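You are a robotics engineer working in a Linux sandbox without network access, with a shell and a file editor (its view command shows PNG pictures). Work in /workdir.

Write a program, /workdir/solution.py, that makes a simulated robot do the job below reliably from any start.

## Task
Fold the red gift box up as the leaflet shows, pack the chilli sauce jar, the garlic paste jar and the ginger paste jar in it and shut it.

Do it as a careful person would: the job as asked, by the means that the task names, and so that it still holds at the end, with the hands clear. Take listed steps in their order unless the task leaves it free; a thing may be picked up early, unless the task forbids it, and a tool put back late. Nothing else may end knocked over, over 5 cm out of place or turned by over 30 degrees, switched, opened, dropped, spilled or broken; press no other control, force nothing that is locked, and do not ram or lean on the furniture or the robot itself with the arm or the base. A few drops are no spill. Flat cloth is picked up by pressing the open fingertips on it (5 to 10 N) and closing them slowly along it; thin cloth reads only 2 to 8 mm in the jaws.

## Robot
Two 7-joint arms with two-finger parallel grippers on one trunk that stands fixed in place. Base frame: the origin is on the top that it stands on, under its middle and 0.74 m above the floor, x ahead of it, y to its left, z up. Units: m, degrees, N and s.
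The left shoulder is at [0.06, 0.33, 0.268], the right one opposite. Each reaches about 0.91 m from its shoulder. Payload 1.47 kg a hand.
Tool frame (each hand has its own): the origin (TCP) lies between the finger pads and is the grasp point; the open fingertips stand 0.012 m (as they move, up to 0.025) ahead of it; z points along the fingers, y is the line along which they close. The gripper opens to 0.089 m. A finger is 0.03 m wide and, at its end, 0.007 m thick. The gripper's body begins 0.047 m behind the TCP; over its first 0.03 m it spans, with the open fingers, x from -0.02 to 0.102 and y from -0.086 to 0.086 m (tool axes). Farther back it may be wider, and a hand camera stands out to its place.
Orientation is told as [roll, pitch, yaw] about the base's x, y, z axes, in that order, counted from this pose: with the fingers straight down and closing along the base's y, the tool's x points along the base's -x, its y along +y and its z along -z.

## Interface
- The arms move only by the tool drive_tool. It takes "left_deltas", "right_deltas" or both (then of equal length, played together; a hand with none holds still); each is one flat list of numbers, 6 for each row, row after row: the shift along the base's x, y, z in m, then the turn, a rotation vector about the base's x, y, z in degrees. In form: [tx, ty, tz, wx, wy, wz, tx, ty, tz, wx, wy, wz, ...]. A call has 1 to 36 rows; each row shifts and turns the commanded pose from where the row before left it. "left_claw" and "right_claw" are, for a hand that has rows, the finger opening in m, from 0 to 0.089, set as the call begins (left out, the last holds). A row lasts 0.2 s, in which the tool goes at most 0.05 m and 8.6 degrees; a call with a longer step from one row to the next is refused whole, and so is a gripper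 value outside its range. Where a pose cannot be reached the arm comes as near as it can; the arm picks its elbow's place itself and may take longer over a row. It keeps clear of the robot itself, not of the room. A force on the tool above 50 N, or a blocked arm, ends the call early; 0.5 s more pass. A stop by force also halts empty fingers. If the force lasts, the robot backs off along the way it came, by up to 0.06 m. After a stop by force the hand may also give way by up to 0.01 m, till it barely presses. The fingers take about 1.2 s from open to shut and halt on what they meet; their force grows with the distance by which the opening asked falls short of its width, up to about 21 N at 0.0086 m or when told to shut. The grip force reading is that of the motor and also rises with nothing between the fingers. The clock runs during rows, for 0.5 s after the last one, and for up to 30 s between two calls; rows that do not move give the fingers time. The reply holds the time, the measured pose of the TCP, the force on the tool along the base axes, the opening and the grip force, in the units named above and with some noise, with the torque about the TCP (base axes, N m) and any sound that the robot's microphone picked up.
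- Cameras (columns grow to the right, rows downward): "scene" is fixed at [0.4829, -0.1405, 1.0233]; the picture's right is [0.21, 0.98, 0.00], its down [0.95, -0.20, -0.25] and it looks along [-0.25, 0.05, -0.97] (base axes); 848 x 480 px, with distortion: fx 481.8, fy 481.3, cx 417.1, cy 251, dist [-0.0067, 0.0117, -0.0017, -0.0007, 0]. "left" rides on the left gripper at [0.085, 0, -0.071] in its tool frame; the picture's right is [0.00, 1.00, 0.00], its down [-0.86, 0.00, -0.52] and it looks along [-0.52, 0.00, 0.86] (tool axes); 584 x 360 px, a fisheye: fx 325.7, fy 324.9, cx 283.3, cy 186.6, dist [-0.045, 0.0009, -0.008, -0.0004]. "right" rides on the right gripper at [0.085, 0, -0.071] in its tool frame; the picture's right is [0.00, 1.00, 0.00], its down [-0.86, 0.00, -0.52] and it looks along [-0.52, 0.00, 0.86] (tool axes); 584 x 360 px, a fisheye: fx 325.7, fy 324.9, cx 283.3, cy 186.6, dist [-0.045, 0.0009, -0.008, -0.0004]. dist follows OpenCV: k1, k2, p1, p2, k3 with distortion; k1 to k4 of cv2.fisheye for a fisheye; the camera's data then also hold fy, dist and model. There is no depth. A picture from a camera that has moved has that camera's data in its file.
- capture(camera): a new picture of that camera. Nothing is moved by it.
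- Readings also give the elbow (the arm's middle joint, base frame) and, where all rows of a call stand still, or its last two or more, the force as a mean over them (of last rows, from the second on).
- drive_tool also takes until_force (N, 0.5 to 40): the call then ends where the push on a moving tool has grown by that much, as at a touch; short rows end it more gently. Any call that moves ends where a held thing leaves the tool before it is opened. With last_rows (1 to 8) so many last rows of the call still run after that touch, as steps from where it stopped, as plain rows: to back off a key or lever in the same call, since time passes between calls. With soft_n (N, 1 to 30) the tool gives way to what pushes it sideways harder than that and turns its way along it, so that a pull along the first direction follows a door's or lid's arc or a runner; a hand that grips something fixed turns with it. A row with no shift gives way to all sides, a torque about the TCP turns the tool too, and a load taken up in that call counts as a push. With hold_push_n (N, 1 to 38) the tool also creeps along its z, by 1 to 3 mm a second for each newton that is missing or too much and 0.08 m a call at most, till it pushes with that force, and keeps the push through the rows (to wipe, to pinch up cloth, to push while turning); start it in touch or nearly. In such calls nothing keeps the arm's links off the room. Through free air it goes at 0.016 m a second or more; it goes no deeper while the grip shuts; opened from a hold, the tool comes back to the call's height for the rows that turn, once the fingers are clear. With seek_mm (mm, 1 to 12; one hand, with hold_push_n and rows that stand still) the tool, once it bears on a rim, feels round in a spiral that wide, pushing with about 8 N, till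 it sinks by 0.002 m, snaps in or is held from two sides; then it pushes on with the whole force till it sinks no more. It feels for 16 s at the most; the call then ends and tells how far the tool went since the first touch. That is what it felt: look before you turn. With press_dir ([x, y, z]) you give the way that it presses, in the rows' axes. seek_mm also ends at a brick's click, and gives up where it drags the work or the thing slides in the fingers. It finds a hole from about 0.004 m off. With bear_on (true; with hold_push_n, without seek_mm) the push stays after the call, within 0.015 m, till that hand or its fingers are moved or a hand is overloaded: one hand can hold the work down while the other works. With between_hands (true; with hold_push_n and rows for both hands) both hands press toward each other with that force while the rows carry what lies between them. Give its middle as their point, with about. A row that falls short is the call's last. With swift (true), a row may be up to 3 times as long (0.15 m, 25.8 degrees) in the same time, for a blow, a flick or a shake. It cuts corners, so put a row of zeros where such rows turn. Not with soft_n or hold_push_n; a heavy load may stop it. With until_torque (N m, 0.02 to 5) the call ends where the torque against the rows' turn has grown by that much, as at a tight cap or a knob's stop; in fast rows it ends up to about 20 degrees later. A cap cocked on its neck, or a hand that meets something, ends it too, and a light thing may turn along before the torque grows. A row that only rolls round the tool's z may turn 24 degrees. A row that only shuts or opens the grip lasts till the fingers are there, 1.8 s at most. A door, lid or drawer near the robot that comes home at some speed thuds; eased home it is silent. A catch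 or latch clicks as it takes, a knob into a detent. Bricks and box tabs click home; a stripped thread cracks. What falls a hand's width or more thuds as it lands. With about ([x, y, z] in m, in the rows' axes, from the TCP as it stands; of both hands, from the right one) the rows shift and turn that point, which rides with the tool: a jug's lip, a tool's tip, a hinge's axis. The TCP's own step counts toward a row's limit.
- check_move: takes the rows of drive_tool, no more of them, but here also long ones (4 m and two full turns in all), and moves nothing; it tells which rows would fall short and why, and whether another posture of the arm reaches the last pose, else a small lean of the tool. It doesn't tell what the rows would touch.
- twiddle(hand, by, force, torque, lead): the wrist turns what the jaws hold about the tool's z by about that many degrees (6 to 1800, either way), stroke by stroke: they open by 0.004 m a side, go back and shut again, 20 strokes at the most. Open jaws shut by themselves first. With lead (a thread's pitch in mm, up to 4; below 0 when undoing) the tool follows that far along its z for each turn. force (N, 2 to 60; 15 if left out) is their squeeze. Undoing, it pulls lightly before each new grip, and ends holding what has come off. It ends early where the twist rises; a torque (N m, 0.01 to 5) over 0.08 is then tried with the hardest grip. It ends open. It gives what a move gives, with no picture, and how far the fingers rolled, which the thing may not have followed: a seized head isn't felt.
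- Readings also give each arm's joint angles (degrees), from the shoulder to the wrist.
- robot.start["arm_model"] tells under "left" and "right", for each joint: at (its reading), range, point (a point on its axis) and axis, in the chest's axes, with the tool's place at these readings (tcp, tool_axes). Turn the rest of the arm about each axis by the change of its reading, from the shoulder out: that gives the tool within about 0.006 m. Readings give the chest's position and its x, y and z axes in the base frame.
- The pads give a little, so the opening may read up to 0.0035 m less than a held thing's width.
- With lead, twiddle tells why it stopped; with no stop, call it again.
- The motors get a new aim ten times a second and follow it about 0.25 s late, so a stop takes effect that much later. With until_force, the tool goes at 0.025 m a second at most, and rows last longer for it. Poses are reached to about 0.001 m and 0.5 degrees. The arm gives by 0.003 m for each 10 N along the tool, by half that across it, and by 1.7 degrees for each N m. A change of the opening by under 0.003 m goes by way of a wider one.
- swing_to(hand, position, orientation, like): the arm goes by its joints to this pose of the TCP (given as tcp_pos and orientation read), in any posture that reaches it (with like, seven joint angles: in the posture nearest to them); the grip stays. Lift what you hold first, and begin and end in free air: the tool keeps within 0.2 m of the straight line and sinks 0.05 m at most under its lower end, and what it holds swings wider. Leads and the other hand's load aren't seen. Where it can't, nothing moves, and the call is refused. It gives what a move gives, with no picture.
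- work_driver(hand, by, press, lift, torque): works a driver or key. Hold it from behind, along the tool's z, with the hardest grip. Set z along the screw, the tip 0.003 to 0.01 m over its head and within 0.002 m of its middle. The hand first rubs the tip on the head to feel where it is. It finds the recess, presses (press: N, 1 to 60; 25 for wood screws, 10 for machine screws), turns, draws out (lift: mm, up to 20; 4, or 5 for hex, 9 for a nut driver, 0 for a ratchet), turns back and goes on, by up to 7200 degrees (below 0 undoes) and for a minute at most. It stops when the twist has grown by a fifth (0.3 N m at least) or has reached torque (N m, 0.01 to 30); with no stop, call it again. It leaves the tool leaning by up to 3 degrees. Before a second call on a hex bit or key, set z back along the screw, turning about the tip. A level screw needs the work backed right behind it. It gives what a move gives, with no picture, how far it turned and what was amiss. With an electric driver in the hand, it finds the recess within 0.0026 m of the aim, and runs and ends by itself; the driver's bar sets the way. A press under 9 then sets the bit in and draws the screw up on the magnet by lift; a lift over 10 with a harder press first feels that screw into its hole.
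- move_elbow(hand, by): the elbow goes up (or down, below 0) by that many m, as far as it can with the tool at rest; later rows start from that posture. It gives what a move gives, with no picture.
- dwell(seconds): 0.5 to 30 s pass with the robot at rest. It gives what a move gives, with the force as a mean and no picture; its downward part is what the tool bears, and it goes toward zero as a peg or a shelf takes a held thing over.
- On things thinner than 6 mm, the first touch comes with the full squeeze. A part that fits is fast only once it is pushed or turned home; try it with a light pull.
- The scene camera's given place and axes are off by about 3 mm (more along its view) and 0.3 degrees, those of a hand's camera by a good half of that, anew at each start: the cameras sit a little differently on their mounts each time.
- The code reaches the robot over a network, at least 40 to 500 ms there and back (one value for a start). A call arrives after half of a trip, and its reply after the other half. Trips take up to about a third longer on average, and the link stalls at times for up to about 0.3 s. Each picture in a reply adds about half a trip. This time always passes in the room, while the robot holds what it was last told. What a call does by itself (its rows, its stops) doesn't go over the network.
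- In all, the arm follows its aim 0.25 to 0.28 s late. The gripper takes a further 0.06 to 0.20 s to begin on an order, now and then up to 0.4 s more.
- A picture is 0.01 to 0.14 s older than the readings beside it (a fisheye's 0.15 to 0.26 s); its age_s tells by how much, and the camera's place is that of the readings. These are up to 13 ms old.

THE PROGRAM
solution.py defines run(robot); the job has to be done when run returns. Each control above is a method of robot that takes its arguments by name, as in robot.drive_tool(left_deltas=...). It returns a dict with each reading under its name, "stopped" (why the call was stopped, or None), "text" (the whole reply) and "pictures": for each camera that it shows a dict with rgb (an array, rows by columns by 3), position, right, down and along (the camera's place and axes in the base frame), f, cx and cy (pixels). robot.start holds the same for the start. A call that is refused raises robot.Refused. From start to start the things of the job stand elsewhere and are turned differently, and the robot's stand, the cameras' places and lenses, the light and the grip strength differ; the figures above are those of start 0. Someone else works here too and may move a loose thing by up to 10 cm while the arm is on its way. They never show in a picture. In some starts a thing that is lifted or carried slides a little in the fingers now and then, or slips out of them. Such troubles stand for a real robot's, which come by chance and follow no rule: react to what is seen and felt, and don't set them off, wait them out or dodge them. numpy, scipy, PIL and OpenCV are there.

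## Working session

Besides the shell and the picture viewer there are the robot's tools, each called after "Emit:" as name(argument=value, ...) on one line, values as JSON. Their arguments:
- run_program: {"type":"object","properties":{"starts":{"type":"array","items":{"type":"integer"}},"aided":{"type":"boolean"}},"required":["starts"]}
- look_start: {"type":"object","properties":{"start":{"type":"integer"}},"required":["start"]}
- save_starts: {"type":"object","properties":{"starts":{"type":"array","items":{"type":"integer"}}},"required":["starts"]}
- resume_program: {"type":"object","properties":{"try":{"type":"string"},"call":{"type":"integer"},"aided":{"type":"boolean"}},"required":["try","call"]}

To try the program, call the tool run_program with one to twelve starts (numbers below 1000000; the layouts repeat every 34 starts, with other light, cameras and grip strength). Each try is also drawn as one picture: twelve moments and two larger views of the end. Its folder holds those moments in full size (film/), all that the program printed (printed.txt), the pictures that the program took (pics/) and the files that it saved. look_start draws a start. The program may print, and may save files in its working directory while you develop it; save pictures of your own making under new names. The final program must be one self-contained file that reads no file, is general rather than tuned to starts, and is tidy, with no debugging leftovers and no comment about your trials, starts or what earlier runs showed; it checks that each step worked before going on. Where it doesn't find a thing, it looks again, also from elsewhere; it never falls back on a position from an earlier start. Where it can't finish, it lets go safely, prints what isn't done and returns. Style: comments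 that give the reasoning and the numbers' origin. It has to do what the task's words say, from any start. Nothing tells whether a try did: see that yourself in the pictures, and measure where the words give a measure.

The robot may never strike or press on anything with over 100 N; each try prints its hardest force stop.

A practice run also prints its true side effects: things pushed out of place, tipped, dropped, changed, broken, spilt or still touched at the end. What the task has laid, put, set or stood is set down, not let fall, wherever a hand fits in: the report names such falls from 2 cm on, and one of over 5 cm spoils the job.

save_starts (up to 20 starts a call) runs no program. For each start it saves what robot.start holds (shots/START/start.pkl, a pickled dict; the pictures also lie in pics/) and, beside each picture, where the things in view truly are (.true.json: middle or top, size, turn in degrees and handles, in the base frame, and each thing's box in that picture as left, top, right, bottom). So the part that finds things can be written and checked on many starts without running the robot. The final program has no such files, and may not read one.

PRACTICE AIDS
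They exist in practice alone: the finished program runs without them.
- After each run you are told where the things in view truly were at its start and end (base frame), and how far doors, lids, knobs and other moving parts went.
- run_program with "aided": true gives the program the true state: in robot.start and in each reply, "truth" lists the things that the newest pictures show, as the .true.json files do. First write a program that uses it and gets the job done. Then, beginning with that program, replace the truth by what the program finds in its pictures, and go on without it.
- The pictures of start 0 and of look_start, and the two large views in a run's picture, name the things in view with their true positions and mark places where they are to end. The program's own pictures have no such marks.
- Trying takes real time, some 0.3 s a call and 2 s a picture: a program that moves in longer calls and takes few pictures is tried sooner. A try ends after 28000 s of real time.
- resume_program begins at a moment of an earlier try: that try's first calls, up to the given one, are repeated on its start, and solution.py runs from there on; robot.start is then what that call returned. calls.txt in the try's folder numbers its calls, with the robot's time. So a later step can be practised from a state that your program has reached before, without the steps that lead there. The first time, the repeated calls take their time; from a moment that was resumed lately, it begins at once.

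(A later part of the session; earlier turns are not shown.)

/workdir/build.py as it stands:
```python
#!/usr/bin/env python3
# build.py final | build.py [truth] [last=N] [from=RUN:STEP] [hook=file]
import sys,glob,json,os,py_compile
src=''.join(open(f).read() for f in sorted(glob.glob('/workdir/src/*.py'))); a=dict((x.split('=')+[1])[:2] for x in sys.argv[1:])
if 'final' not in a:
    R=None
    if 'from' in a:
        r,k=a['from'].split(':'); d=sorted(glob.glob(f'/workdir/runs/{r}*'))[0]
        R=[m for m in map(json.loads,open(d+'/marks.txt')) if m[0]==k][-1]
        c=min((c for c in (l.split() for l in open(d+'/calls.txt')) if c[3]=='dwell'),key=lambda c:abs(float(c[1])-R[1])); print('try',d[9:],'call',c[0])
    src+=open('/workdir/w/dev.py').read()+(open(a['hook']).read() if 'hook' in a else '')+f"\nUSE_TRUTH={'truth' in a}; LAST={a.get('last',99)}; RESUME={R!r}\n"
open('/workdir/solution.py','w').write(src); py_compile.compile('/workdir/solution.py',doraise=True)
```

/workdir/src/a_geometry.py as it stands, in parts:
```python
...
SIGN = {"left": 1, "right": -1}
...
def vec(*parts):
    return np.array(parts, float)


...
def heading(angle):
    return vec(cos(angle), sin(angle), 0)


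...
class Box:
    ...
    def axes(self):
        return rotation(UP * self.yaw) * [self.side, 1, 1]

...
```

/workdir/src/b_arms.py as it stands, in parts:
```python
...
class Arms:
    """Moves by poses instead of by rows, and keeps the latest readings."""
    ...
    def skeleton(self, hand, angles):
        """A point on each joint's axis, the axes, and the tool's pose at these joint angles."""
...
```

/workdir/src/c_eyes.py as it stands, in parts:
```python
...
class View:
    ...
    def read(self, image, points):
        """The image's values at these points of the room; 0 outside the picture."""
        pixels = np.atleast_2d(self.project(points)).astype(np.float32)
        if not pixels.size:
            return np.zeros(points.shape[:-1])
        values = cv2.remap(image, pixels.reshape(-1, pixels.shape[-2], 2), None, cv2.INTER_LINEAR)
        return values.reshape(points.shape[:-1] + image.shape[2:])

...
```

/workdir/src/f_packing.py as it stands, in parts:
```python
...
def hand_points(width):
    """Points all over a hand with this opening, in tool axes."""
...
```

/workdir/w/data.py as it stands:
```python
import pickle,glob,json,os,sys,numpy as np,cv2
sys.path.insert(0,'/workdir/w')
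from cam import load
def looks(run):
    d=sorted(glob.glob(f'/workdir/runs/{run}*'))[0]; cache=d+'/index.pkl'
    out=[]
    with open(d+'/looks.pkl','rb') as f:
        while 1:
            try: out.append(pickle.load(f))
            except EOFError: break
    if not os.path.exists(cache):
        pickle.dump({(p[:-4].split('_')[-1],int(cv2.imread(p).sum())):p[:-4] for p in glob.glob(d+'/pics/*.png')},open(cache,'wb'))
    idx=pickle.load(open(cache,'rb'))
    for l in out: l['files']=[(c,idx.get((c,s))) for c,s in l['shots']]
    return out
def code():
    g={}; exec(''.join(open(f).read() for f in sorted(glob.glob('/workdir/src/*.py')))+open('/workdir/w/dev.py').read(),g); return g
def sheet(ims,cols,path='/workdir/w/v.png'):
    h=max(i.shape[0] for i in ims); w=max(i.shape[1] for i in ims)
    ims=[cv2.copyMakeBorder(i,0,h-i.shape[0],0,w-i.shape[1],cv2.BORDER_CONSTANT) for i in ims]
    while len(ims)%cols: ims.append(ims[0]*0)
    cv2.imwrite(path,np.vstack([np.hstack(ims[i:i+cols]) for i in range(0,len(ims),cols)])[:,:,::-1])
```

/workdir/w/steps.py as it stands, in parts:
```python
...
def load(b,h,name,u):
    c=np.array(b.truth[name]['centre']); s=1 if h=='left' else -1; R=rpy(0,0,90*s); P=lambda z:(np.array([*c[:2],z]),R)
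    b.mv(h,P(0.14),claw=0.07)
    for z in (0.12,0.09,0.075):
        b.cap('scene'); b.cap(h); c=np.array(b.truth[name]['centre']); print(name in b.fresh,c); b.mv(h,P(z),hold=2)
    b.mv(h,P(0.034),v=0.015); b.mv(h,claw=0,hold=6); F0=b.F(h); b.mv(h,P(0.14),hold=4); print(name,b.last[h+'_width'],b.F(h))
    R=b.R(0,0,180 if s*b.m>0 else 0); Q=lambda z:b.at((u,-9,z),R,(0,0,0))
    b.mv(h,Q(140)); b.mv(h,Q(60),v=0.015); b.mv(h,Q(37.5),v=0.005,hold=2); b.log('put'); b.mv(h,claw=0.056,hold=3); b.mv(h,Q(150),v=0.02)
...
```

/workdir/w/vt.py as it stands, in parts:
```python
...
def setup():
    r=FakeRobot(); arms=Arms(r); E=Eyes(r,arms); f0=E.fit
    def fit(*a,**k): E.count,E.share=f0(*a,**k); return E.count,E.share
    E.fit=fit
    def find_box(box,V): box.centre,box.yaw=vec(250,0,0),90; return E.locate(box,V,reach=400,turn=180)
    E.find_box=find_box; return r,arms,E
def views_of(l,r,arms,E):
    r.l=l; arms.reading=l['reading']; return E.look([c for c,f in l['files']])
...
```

```bash
cd /workdir; cp -r src w/src_084; cat > w/vp.py <<'EOF'
import sys; sys.path.insert(0,'/workdir/w')
from vt import *
r,arms,E=setup(); L=looks('065_start35'); S=[l for l in L if l['tag']=='survey']
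V=sum((views_of(l,r,arms,E) for l in S),[]); print([v.camera for v in V]); ims=[cv2.resize(v.picture['rgb'],(584,350)) for v in V]
ims.append(cv2.resize(cv2.imread('shots/1/pics/000_scene.png')[:,:,::-1],(584,350)))
sheet(ims,3)
EOF
python3 w/vp.py; cat runs/065_start35/log.txt; python3 -c "
import json
for c in ('scene','left','right'):
  d=json.load(open(f'/workdir/shots/1/pics/000_{c}.true.json')); d=d if isinstance(d,list) else d['things']; print([(t['name'],t['centre'],t['size']) for t in d if 'gift box' not in t['name'] or 'leaf' in t['name']])"
```

```text
['left', 'right', 'scene', 'left', 'right', 'scene', 'left', 'right']
[37s] survey: box 82,-163,-83  | est  ey0.48
jars [[183, 199], [361, -460], [23, -479]] wall 769
[72s] 0 clear the table: box 82,-163,-83 err 0.7 0.4 0.01  ey0.48
  jars [[272, 342], [361, -460], [23, -479]] []
[('chilli sauce jar', [0.363, -0.459, 0.02], [0.046, 0.046, 0.04]), ('garlic paste jar', [0.022, -0.48, 0.02], [0.046, 0.046, 0.04]), ('ginger paste jar', [0.184, 0.2, 0.02], [0.046, 0.046, 0.04]), ('gift box leaflet', [0.525, -0.042, 0.133], [0.42, 0.193, 0.265])]
[('chilli sauce jar', [0.363, -0.459, 0.02], [0.046, 0.046, 0.04]), ('garlic paste jar', [0.022, -0.48, 0.02], [0.046, 0.046, 0.04]), ('ginger paste jar', [0.184, 0.2, 0.02], [0.046, 0.046, 0.04]), ('gift box leaflet', [0.525, -0.042, 0.133], [0.42, 0.193, 0.265])]
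[('chilli sauce jar', [0.363, -0.459, 0.02], [0.046, 0.046, 0.04]), ('garlic paste jar', [0.022, -0.48, 0.02], [0.046, 0.046, 0.04]), ('ginger paste jar', [0.184, 0.2, 0.02], [0.046, 0.046, 0.04]), ('gift box leaflet', [0.525, -0.042, 0.133], [0.42, 0.193, 0.265])]
```

View /workdir/w/v.png

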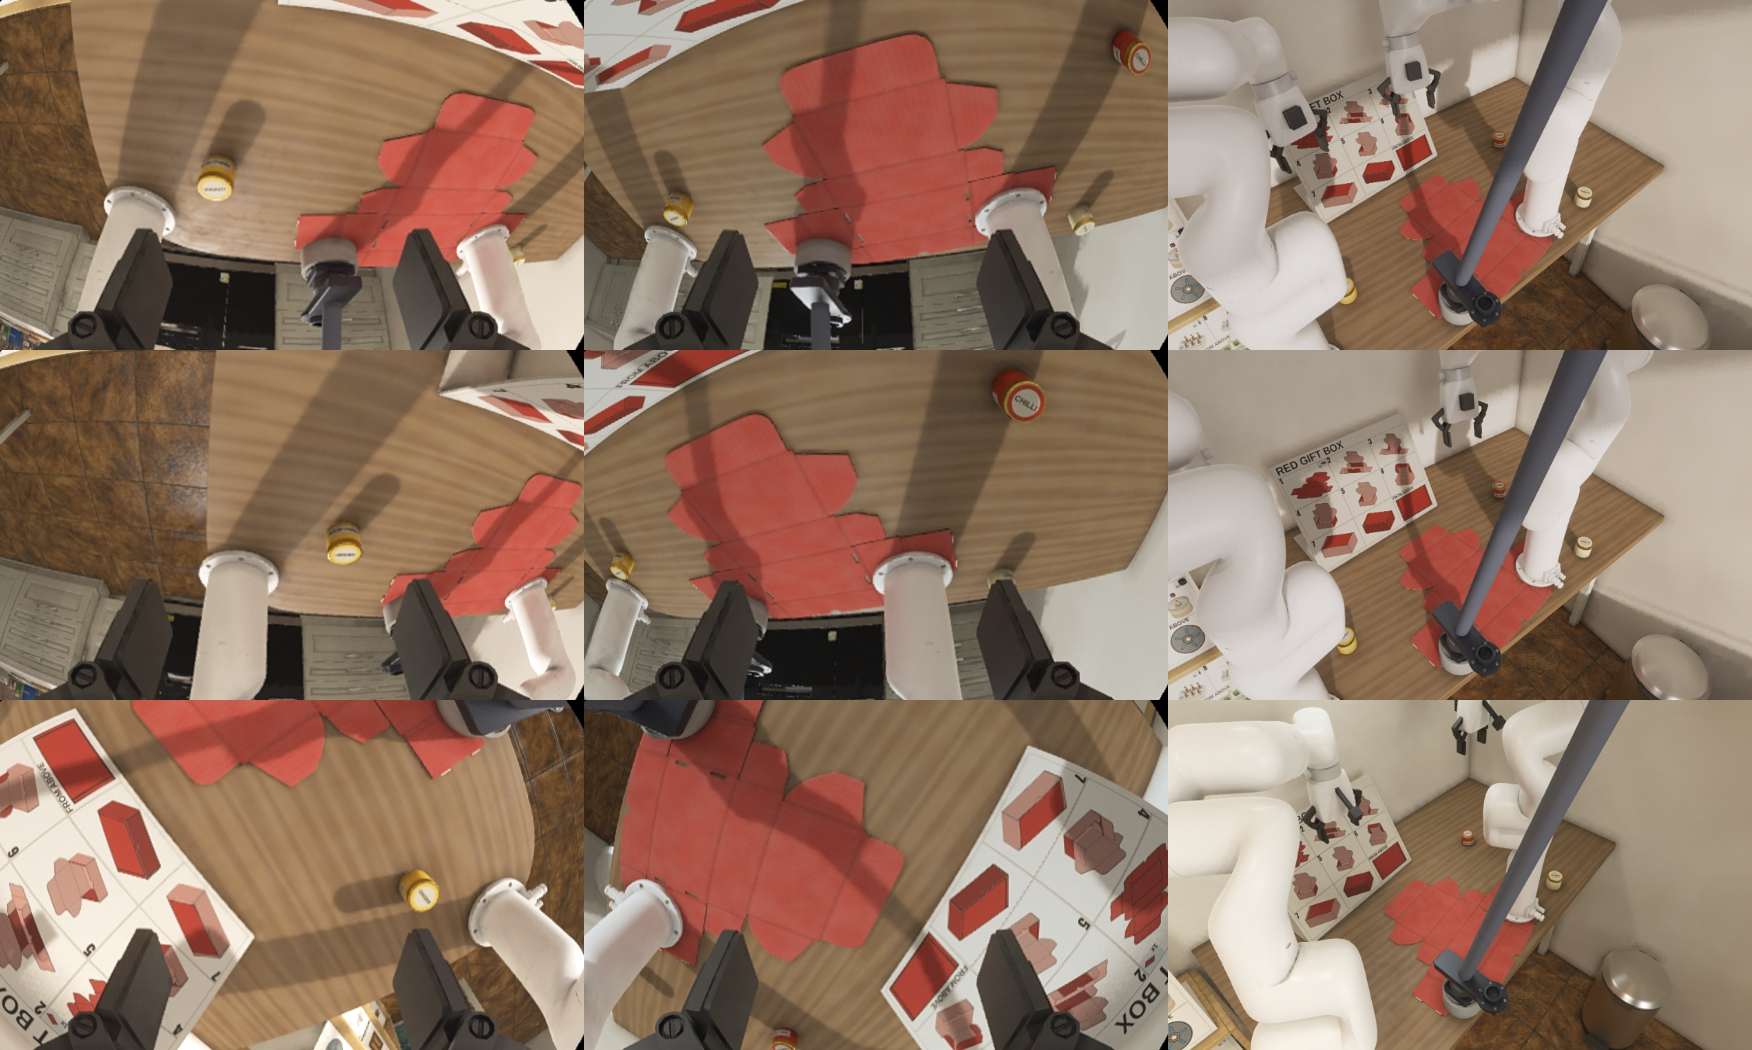

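```bash
cd /workdir; cat > w/leaf.py <<'EOF'
import sys,pickle,glob,re; sys.path.insert(0,'/workdir/w')
exec(''.join(open(f).read() for f in sorted(glob.glob('/workdir/src/*.py'))))
class R: start=pickle.load(open('/workdir/shots/29/start.pkl','rb'))
arms=Arms(R); n=heading(5); worst={}
def depth(P):
    q=P-vec(525,-42,0); a=q@n+96.5; b=q@heading(95)
    return np.minimum.reduce([(a-0.51*P[:,2])*0.89,210-abs(b),265-P[:,2]])
for l in open(glob.glob(f'runs/{sys.argv[1]}*')[0]+'/trace.txt'):
    name=l.split()[2]; J=re.findall(r'\[([^\]]*)\]',l.split('|')[-1])
    for h,j in zip(SIGN,J):
        _,_,T=arms.skeleton(h,np.array(eval(j))); P=T.place+hand_points(30)@T.axes.T; d=depth(P); k=d.argmax()
        if d[k]>worst.get((name,h),(-40,))[0]: worst[name,h]=(round(d[k]),l.split()[1],P[k].round().tolist(),hand_points(30)[k].round().tolist())
for k,v in worst.items(): print(k,v)
EOF
python3 w/leaf.py 077_start112; grep -n "leaflet" runs/06[35]*/printed.txt | head -3
```

```text
('swing<survey', 'right') (-20, '4', [562.0, -263.0, 266.0], [-18.0, 62.0, -32.0])
('move_jar<<genexpr>', 'left') (-40, '46', [442.0, 118.0, 142.0], [110.0, -18.0, -60.0])
('take_jar<move_jar', 'left') (-19, '49', [441.0, 117.0, 94.0], [110.0, -18.0, -60.0])
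('pinch<take_jar', 'left') (-18, '52', [442.0, 117.0, 95.0], [110.0, -18.0, -60.0])
('slide_blank<<module>', 'right') (21, '110', [505.0, -158.0, 85.0], [110.0, 18.0, -60.0])
('settle<slide_blank', 'right') (15, '108', [505.0, -159.0, 98.0], [110.0, 18.0, -60.0])
('raise_front_wall<<module>', 'right') (65, '171', [536.0, -18.0, 72.0], [110.0, -18.0, -60.0])
('pin<raise_front_wall', 'right') (2, '139', [538.0, -76.0, 205.0], [110.0, -18.0, -60.0])
('press<pin', 'right') (33, '214', [489.0, 14.0, 55.0], [18.0, 62.0, -32.0])
('lift_front_edge<raise_front_wall', 'right') (48, '154', [519.0, 31.0, 85.0], [110.0, -18.0, -60.0])
('unpin<raise_front_wall', 'right') (32, '178', [522.0, -21.0, 116.0], [110.0, -18.0, -60.0])
('take_hold<raise_back_wall', 'right') (-39, '196', [411.0, -35.0, 53.0], [18.0, 62.0, -32.0])
('pinch<take_hold', 'right') (-39, '199', [411.0, -34.0, 56.0], [18.0, 62.0, -32.0])
('slide_box<raise_back_wall', 'right') (34, '201', [490.0, 12.0, 55.0], [18.0, 62.0, -32.0])
('raise_back_wall<<module>', 'right') (34, '204', [489.0, 13.0, 55.0], [18.0, 62.0, -32.0])
('pin<raise_back_wall', 'right') (33, '207', [489.0, 14.0, 55.0], [18.0, 62.0, -32.0])
('unpin<raise_back_wall', 'right') (-35, '225', [453.0, 13.0, 136.0], [18.0, 62.0, -32.0])
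('pin_side_flap<raise_back_wall', 'right') (-21, '235', [429.0, 13.0, 56.0], [18.0, 62.0, -32.0])
('pin<pin_side_flap', 'right') (-21, '238', [429.0, 13.0, 56.0], [18.0, 62.0, -32.0])
('overfold_front_wall<<module>', 'right') (89, '314', [559.0, -37.0, 61.0], [110.0, 18.0, -60.0])
('crush<overfold_front_wall', 'right') (-19, '319', [449.0, -40.0, 83.0], [110.0, 18.0, -60.0])
('unpin<overfold_front_wall', 'right') (31, '329', [540.0, -38.0, 150.0], [110.0, 18.0, -60.0])
('sweep_ear<fold_ears', 'left') (73, '390', [541.0, 22.0, 71.0], [110.0, -18.0, -60.0])
('unpin<fold_ears', 'left') (-18, '399', [473.0, 93.0, 149.0], [110.0, -18.0, -60.0])
('move_by_front_wall<fold_ears', 'right') (-18, '423', [516.0, -17.0, 215.0], [110.0, 18.0, -60.0])
('sweep_ear<fold_ears', 'right') (73, '458', [544.0, -23.0, 69.0], [110.0, 18.0, -60.0])
('raise_side_flap<fold_side', 'left') (-39, '504', [415.0, 196.0, 101.0], [110.0, 18.0, -60.0])
('take_hold<hold_side_wall', 'left') (-22, '562', [428.0, 58.0, 66.0], [110.0, -18.0, -98.0])
('pinch<take_hold', 'left') (-22, '564', [429.0, 58.0, 66.0], [110.0, -18.0, -98.0])
('slide_box<fold_side', 'left') (-32, '606', [412.0, 114.0, 65.0], [110.0, -18.0, -98.0])
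('let_go_of_wall<fold_side', 'left') (-20, '610', [461.0, 115.0, 136.0], [110.0, -18.0, -98.0])
('crease_tuck_flap<<module>', 'right') (10, '756', [481.0, 9.0, 89.0], [-50.0, -50.0, -290.0])
('lead_wings_in<shut_lid', 'left') (98, '784', [587.0, 74.0, 114.0], [50.0, 10.0, -290.0])
('lead_wings_in<shut_lid', 'right') (132, '796', [657.0, -105.0, 133.0], [50.0, 30.0, -290.0])
('put_finger_on_lid<lead_wings_in', 'right') (89, '791', [586.0, -26.0, 115.0], [50.0, -50.0, -290.0])
('put_finger_on_lid<lead_flap_in', 'right') (133, '797', [656.0, -105.0, 132.0], [50.0, 30.0, -290.0])
```

```bash
cd /workdir && ls && ./build.py final && wc -l solution.py && diff solution.py w/final_082.py | head -150
```

```text
__pycache__
build.py
last.sh
mk.sh
pics
res.py
runs
shots
solution.py
src
start0
tr.sh
w
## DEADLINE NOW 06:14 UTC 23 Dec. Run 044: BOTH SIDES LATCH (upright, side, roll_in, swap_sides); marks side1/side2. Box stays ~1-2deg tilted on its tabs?
LID PLAN: jars first (row u=-50,0,50 v=-10, jaws along v, vertical hand; awkward jars parked+regrasped at very start). Then holder pinches side (lean fwd), other hand overfolds wing to 130 (cam should draw wings in), swap, wing 2, grip flap from top + rotate to ~110; fork (open jaws on lid back + flap) rotates lid to 65; other hand presses shut.
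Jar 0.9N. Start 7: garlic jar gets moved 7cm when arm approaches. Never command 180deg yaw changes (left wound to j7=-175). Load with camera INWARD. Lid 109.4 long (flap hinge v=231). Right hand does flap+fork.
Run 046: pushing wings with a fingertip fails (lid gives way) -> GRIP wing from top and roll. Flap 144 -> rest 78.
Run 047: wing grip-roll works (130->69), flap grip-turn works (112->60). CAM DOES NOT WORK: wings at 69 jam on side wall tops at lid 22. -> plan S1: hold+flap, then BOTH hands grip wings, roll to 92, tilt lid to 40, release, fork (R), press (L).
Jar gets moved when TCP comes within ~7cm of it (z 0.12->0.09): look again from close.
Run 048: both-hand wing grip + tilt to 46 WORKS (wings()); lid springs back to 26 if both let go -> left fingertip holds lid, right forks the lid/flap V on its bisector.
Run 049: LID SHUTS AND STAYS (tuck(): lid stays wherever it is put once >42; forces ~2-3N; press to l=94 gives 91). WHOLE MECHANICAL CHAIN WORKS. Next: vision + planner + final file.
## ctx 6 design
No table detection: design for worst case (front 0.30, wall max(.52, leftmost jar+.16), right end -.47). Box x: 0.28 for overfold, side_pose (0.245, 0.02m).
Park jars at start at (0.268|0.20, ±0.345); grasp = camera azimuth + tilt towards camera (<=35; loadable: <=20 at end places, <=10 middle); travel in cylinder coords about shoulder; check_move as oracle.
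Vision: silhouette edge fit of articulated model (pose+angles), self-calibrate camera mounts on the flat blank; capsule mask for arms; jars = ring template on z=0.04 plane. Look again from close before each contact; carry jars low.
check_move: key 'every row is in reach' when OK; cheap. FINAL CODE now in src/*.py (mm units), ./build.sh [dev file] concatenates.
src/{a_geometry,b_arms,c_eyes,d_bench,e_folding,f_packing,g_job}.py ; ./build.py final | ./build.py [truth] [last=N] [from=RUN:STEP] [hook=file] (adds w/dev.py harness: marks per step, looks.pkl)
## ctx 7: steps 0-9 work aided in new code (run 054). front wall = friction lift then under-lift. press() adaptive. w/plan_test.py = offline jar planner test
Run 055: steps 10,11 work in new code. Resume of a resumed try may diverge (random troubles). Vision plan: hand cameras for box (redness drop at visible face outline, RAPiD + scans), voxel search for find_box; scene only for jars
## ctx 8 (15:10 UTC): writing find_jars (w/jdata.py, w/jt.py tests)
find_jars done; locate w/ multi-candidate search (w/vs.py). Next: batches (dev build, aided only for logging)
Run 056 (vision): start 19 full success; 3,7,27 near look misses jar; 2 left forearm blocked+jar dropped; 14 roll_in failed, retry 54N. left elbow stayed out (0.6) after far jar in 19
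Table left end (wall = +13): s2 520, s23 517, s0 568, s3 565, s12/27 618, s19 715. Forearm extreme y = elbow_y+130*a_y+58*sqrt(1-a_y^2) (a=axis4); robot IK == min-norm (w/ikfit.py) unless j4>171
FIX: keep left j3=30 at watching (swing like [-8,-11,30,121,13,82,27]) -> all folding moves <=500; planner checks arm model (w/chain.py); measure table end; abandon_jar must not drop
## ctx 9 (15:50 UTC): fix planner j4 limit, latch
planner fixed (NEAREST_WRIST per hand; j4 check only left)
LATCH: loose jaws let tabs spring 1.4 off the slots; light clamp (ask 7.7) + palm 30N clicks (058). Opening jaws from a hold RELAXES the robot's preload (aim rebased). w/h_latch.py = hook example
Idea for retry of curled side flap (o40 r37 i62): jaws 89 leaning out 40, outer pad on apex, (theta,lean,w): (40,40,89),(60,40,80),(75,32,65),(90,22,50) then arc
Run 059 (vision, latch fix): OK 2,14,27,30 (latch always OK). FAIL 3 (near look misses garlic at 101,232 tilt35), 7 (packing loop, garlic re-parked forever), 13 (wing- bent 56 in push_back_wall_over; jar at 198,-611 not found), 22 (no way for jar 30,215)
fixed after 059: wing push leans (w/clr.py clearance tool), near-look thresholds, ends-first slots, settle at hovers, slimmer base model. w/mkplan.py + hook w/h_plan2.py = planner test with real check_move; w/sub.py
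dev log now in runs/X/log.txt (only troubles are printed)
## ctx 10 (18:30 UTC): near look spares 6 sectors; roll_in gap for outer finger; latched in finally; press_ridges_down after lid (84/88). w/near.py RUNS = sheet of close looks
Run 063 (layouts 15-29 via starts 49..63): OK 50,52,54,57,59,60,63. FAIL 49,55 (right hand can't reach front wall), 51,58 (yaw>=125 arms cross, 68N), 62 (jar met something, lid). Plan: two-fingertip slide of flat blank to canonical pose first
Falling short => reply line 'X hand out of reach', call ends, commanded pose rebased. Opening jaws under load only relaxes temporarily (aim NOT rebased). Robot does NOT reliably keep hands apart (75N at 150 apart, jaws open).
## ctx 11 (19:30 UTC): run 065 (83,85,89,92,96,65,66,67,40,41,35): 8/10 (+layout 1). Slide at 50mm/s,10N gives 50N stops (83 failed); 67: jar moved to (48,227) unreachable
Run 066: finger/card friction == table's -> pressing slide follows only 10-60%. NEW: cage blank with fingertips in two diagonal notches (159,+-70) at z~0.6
2036 solution.py
998,999d997
< # A side flap's three creases (outer wall, ridge, inner wall): held up, latched, and sprung back from there.
< FLAT, UPRIGHT, LATCHED, CURLED = (0, 0, 0), (91, 0, 0), (90, 81, 99), (44, 41, 58)
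1189c1187
<         self.crush(hand, lambda angle: on_back(angle, 2), TIP, height=30, push=32)
---
>         self.crush(hand, lambda angle: on_back(angle, 2), TIP, 30)
1196,1198c1194,1196
<     def crush(self, hand, pose_at, part, height, push):
<         """Past 134 degrees a wall's ears bear on the side flaps. Go on to 150, told by the fingertip's
<         height, or to this push: the wall then stays at about 80, and the ears are not bent far back."""
---
>     def crush(self, hand, pose_at, part, height):
>         """Past 134 degrees a wall's ears bear on the side flaps. Push on to 150, told by the
>         fingertip's height: the wall then stays at about 80, and the ears are not bent far back."""
1203c1201
<             if too_high < 0.8 or length(self.arms.force(hand)) > push:
---
>             if too_high < 0.8 or length(self.arms.force(hand)) > 32:
1219c1217
<         self.crush(worker, on_front, FAR_EDGE, height=29, push=19)
---
>         self.crush(worker, on_front, FAR_EDGE, 29)
1305,1315d1302
<     def side_flap(self, state):
<         return dict(zip(map(self.box.near, ("outer", "ridge", "inner")), state))
< 
<     def tell_side_flap(self, views, states):
<         """Which of these states the pictures show the worker's side flap in."""
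<         box = self.box
<         state = max(states, key=lambda state: self.eyes.evidence(
<             Card(box.centre, box.yaw, box.folds | self.side_flap(state)), views))
<         box.folds.update(self.side_flap(state))
<         return state
< 
1321d1307
<         state = self.tell_side_flap(self.views, [FLAT, (15, 0, 0), (30, 0, 0), (45, 0, 0), (45, 20, 20), CURLED])
1332c1318
<         if state == CURLED:
---
>         if box.folds[box.near("inner")] > 30:
1336,1338d1321
<             if self.tell_side_flap(self.eyes.look([worker]), [FLAT, UPRIGHT]) == FLAT:
<                 raise Trouble("the finger has missed the side flap")
<             box.folds.update(self.side_flap((45, 0, 0)))  # where it would spring back to
1346c1329,1330
<             box.folds.update(self.side_flap(LATCHED if side in self.latched else CURLED))
---
>             folds = (90, 81, 99) if side in self.latched else (47, 47, 58)  # else it springs back
>             box.folds.update(zip(map(box.near, ("outer", "ridge", "inner")), folds))
```

Emit:
run_program(starts=[138,139,140,141,142,143,144,145,146,147,148,189])

```text
start 138: the program ran to its end; ended at 1057 s after 593 calls; force stops 0; side effects: none; picture: runs/085_start138/film.png
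truly, at the start (base frame, m): red gift box middle [0.247, -0.183, 0.002], turned 73.0 degrees; chilli sauce jar middle [0.064, 0.182, 0.02], turned -124.0 degrees; red gift box inside top [0.243, -0.182, 0.003], turned 73.0 degrees; garlic paste jar middle [0.176, 0.149, 0.02], turned 82.0 degrees; ginger paste jar middle [0.194, -0.553, 0.02], turned -81.0 degrees; red gift box right front ear middle [0.366, -0.094, 0.002], turned to -0.0 degrees (shut 90.0, open 0.0); red gift box right wall top middle [0.296, -0.024, 0.002], turned to 0.0 degrees (shut 90.0, open 0.0); red gift box right outer wall middle [0.285, -0.058, 0.002], turned to -0.0 degrees (shut 90.0, open 0.0); red gift box left front ear middle [0.295, -0.324, 0.002], turned to -0.0 degrees (shut 90.0, open 0.0); red gift box right inner wall middle [0.307, 0.01, 0.002], turned to 0.0 degrees (shut 90.0, open 0.0); red gift box left inner wall middle [0.187, -0.376, 0.002], turned to 0.0 degrees (shut 90.0, open 0.0); red gift box left wall top middle [0.197, -0.342, 0.002], turned to 0.0 degrees (shut 90.0, open 0.0); red gift box front wall middle [0.331, -0.209, 0.002], turned to 0.0 degrees (shut 90.0, open 0.0); red gift box left outer wall middle [0.208, -0.308, 0.002], turned to -0.0 degrees (shut 90.0, open 0.0); red gift box right back ear middle [0.199, -0.042, 0.002], turned to 0.0 degrees (shut 90.0, open 0.0); red gift box back wall middle [0.161, -0.157, 0.002], turned to -0.0 degrees (shut 90.0, open 0.0)
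truly, at the end (base frame, m): red gift box right wall top middle [0.247, 0.096, 0.067], turned to 82.6 degrees (shut 90.0, open 0.0); red gift box left wall top middle [0.24, -0.094, 0.067], turned to 86.5 degrees (shut 90.0, open 0.0); red gift box right front ear middle [0.28, 0.095, 0.035], turned to 89.6 degrees (shut 90.0, open 0.0); red gift box left front ear middle [0.274, -0.096, 0.035], turned to 89.5 degrees (shut 90.0, open 0.0); red gift box right lid wing middle [0.245, 0.088, 0.04], turned to 88.1 degrees (shut 90.0, open 0.0); red gift box right outer wall middle [0.247, 0.099, 0.034], turned to 89.7 degrees (shut 90.0, open 0.0); red gift box right inner wall middle [0.247, 0.093, 0.035], turned to 97.7 degrees (shut 90.0, open 0.0); red gift box left lid wing middle [0.239, -0.087, 0.04], turned to 88.0 degrees (shut 90.0, open 0.0); red gift box left outer wall middle [0.24, -0.098, 0.034], turned to 89.6 degrees (shut 90.0, open 0.0); red gift box left inner wall middle [0.24, -0.091, 0.035], turned to 93.9 degrees (shut 90.0, open 0.0); red gift box front wall middle [0.302, -0.001, 0.034], turned to 85.6 degrees (shut 90.0, open 0.0); red gift box lid middle [0.243, 0.001, 0.064], turned to 91.2 degrees (shut 90.0, open 0.0); red gift box tuck flap middle [0.297, -0.001, 0.033], turned to 88.3 degrees (shut 90.0, open 0.0); red gift box back wall middle [0.188, 0.003, 0.034], turned to 91.2 degrees (shut 90.0, open 0.0)
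truly, parts that move: red gift box right front ear turns from 90 (shut) to 0 (open) degrees: -0 at the start, -33.3 to 170 on the way, 89.6 at the end; red gift box right wall top turns from 90 (shut) to 0 (open) degrees: 0 at the start, -0.5 to 83.5 on the way, 82.6 at the end; red gift box right outer wall turns from 90 (shut) to 0 (open) degrees: -0 at the start, -0.1 to 90.4 on the way, 89.7 at the end; red gift box left front ear turns from 90 (shut) to 0 (open) degrees: -0 at the start, -33.3 to 171.1 on the way, 89.5 at the end; red gift box right inner wall turns from 90 (shut) to 0 (open) degrees: 0 at the start, 0 to 113.6 on the way, 97.7 at the end; red gift box left inner wall turns from 90 (shut) to 0 (open) degrees: 0 at the start, -0.6 to 109.5 on the way, 93.9 at the end; red gift box left wall top turns from 90 (shut) to 0 (open) degrees: 0 at the start, -0.7 to 89.9 on the way, 86.5 at the end; red gift box front wall turns from 90 (shut) to 0 (open) degrees: 0 at the start, -5.3 to 148.5 on the way, 85.6 at the end
pack the jars: the jar is no longer where it was
The box is folded, packed with the three jars and shut.

start 139: the program ran to its end; ended at 873 s after 511 calls; force stops 0; side effects: none; picture: runs/085_start139/film.png
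truly, at the start (base frame, m): red gift box middle [0.228, -0.085, 0.002], turned 73.0 degrees; chilli sauce jar middle [0.277, 0.185, 0.02], turned -13.0 degrees; red gift box inside top [0.225, -0.083, 0.003], turned 73.0 degrees; garlic paste jar middle [0.101, 0.232, 0.02], turned -92.0 degrees; ginger paste jar middle [0.226, -0.417, 0.02], turned -106.0 degrees; red gift box right front ear middle [0.347, 0.005, 0.002], turned to -0.0 degrees (shut 90.0, open 0.0); red gift box right inner wall middle [0.286, 0.109, 0.002], turned to 0.0 degrees (shut 90.0, open 0.0); red gift box right wall top middle [0.276, 0.075, 0.002], turned to 0.0 degrees (shut 90.0, open 0.0); red gift box right outer wall middle [0.266, 0.041, 0.002], turned to -0.0 degrees (shut 90.0, open 0.0); red gift box front wall middle [0.313, -0.11, 0.002], turned to 0.0 degrees (shut 90.0, open 0.0); red gift box left front ear middle [0.278, -0.225, 0.002], turned to -0.0 degrees (shut 90.0, open 0.0); red gift box right back ear middle [0.179, 0.055, 0.002], turned to 0.0 degrees (shut 90.0, open 0.0); red gift box left outer wall middle [0.191, -0.21, 0.002], turned to -0.0 degrees (shut 90.0, open 0.0); red gift box left wall top middle [0.181, -0.244, 0.002], turned to 0.0 degrees (shut 90.0, open 0.0); red gift box left inner wall middle [0.171, -0.278, 0.002], turned to 0.0 degrees (shut 90.0, open 0.0); red gift box back wall middle [0.143, -0.059, 0.002], turned to -0.0 degrees (shut 90.0, open 0.0)
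truly, at the end (base frame, m): red gift box right wall top middle [0.247, 0.096, 0.067], turned to 82.0 degrees (shut 90.0, open 0.0); red gift box left wall top middle [0.24, -0.094, 0.067], turned to 84.6 degrees (shut 90.0, open 0.0); red gift box right front ear middle [0.282, 0.095, 0.035], turned to 89.7 degrees (shut 90.0, open 0.0); red gift box left front ear middle [0.275, -0.095, 0.035], turned to 89.5 degrees (shut 90.0, open 0.0); red gift box right lid wing middle [0.245, 0.089, 0.04], turned to 88.0 degrees (shut 90.0, open 0.0); red gift box right outer wall middle [0.247, 0.1, 0.034], turned to 89.7 degrees (shut 90.0, open 0.0); red gift box right inner wall middle [0.247, 0.093, 0.036], turned to 98.3 degrees (shut 90.0, open 0.0); red gift box left lid wing middle [0.239, -0.087, 0.04], turned to 88.0 degrees (shut 90.0, open 0.0); red gift box left outer wall middle [0.24, -0.097, 0.034], turned to 89.6 degrees (shut 90.0, open 0.0); red gift box left inner wall middle [0.24, -0.091, 0.035], turned to 95.8 degrees (shut 90.0, open 0.0); red gift box front wall middle [0.303, -0.001, 0.034], turned to 83.8 degrees (shut 90.0, open 0.0); red gift box lid middle [0.243, 0.001, 0.064], turned to 91.2 degrees (shut 90.0, open 0.0); red gift box tuck flap middle [0.297, -0.001, 0.033], turned to 88.3 degrees (shut 90.0, open 0.0); red gift box back wall middle [0.188, 0.003, 0.034], turned to 91.2 degrees (shut 90.0, open 0.0)
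truly, parts that move: red gift box right front ear turns from 90 (shut) to 0 (open) degrees: -0 at the start, -24.4 to 171.2 on the way, 89.7 at the end; red gift box right inner wall turns from 90 (shut) to 0 (open) degrees: 0 at the start, 0 to 120.9 on the way, 98.3 at the end; red gift box right wall top turns from 90 (shut) to 0 (open) degrees: 0 at the start, -0.5 to 83.8 on the way, 82 at the end; red gift box right outer wall turns from 90 (shut) to 0 (open) degrees: -0 at the start, -0.3 to 90.4 on the way, 89.7 at the end; red gift box front wall turns from 90 (shut) to 0 (open) degrees: 0 at the start, -5.4 to 145.6 on the way, 83.8 at the end; red gift box left front ear turns from 90 (shut) to 0 (open) degrees: -0 at the start, -24.4 to 169.4 on the way, 89.5 at the end; red gift box right back ear turns from 90 (shut) to 0 (open) degrees: 0 at the start, -26.9 to 167.6 on the way, 89.5 at the end; red gift box left outer wall turns from 90 (shut) to 0 (open) degrees: -0 at the start, -0.1 to 90.4 on the way, 89.6 at the end
The box is folded, packed with the three jars and shut.

start 140: the program ran to its end; ended at 906 s after 526 calls; force stops 0; side effects: none; picture: runs/085_start140/film.png
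truly, at the start (base frame, m): red gift box middle [0.264, -0.021, 0.002], turned 99.0 degrees; chilli sauce jar middle [0.219, 0.286, 0.02], turned 22.0 degrees; red gift box inside top [0.26, -0.021, 0.003], turned 99.0 degrees; garlic paste jar middle [0.348, 0.202, 0.02], turned -31.0 degrees; ginger paste jar middle [0.108, -0.225, 0.02], turned 117.0 degrees; red gift box left front ear middle [0.368, -0.126, 0.002], turned to -0.0 degrees (shut 90.0, open 0.0); red gift box front wall middle [0.351, -0.007, 0.002], turned to 0.0 degrees (shut 90.0, open 0.0); red gift box left outer wall middle [0.283, -0.15, 0.002], turned to -0.0 degrees (shut 90.0, open 0.0); red gift box left wall top middle [0.289, -0.186, 0.002], turned to 0.0 degrees (shut 90.0, open 0.0); red gift box left inner wall middle [0.294, -0.22, 0.002], turned to 0.0 degrees (shut 90.0, open 0.0); red gift box right front ear middle [0.332, 0.111, 0.002], turned to -0.0 degrees (shut 90.0, open 0.0); red gift box right inner wall middle [0.233, 0.179, 0.002], turned to 0.0 degrees (shut 90.0, open 0.0); red gift box left back ear middle [0.195, -0.152, 0.002], turned to 0.0 degrees (shut 90.0, open 0.0); red gift box right wall top middle [0.238, 0.144, 0.002], turned to 0.0 degrees (shut 90.0, open 0.0); red gift box right outer wall middle [0.244, 0.109, 0.002], turned to -0.0 degrees (shut 90.0, open 0.0); red gift box back wall middle [0.176, -0.034, 0.002], turned to -0.0 degrees (shut 90.0, open 0.0)
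truly, at the end (base frame, m): red gift box right wall top middle [0.244, 0.096, 0.067], turned to 80.0 degrees (shut 90.0, open 0.0); red gift box left wall top middle [0.24, -0.094, 0.067], turned to 82.9 degrees (shut 90.0, open 0.0); red gift box right front ear middle [0.279, 0.095, 0.035], turned to 89.5 degrees (shut 90.0, open 0.0); red gift box left front ear middle [0.275, -0.095, 0.035], turned to 89.5 degrees (shut 90.0, open 0.0); red gift box right lid wing middle [0.243, 0.089, 0.04], turned to 88.0 degrees (shut 90.0, open 0.0); red gift box left lid wing middle [0.239, -0.086, 0.04], turned to 88.8 degrees (shut 90.0, open 0.0); red gift box right outer wall middle [0.244, 0.099, 0.034], turned to 89.7 degrees (shut 90.0, open 0.0); red gift box right inner wall middle [0.244, 0.093, 0.036], turned to 100.3 degrees (shut 90.0, open 0.0); red gift box left outer wall middle [0.24, -0.097, 0.034], turned to 89.6 degrees (shut 90.0, open 0.0); red gift box left inner wall middle [0.24, -0.091, 0.035], turned to 96.6 degrees (shut 90.0, open 0.0); red gift box front wall middle [0.302, 0.0, 0.034], turned to 83.5 degrees (shut 90.0, open 0.0); red gift box tuck flap middle [0.296, 0.0, 0.033], turned to 88.2 degrees (shut 90.0, open 0.0); red gift box lid middle [0.242, 0.001, 0.064], turned to 91.2 degrees (shut 90.0, open 0.0)
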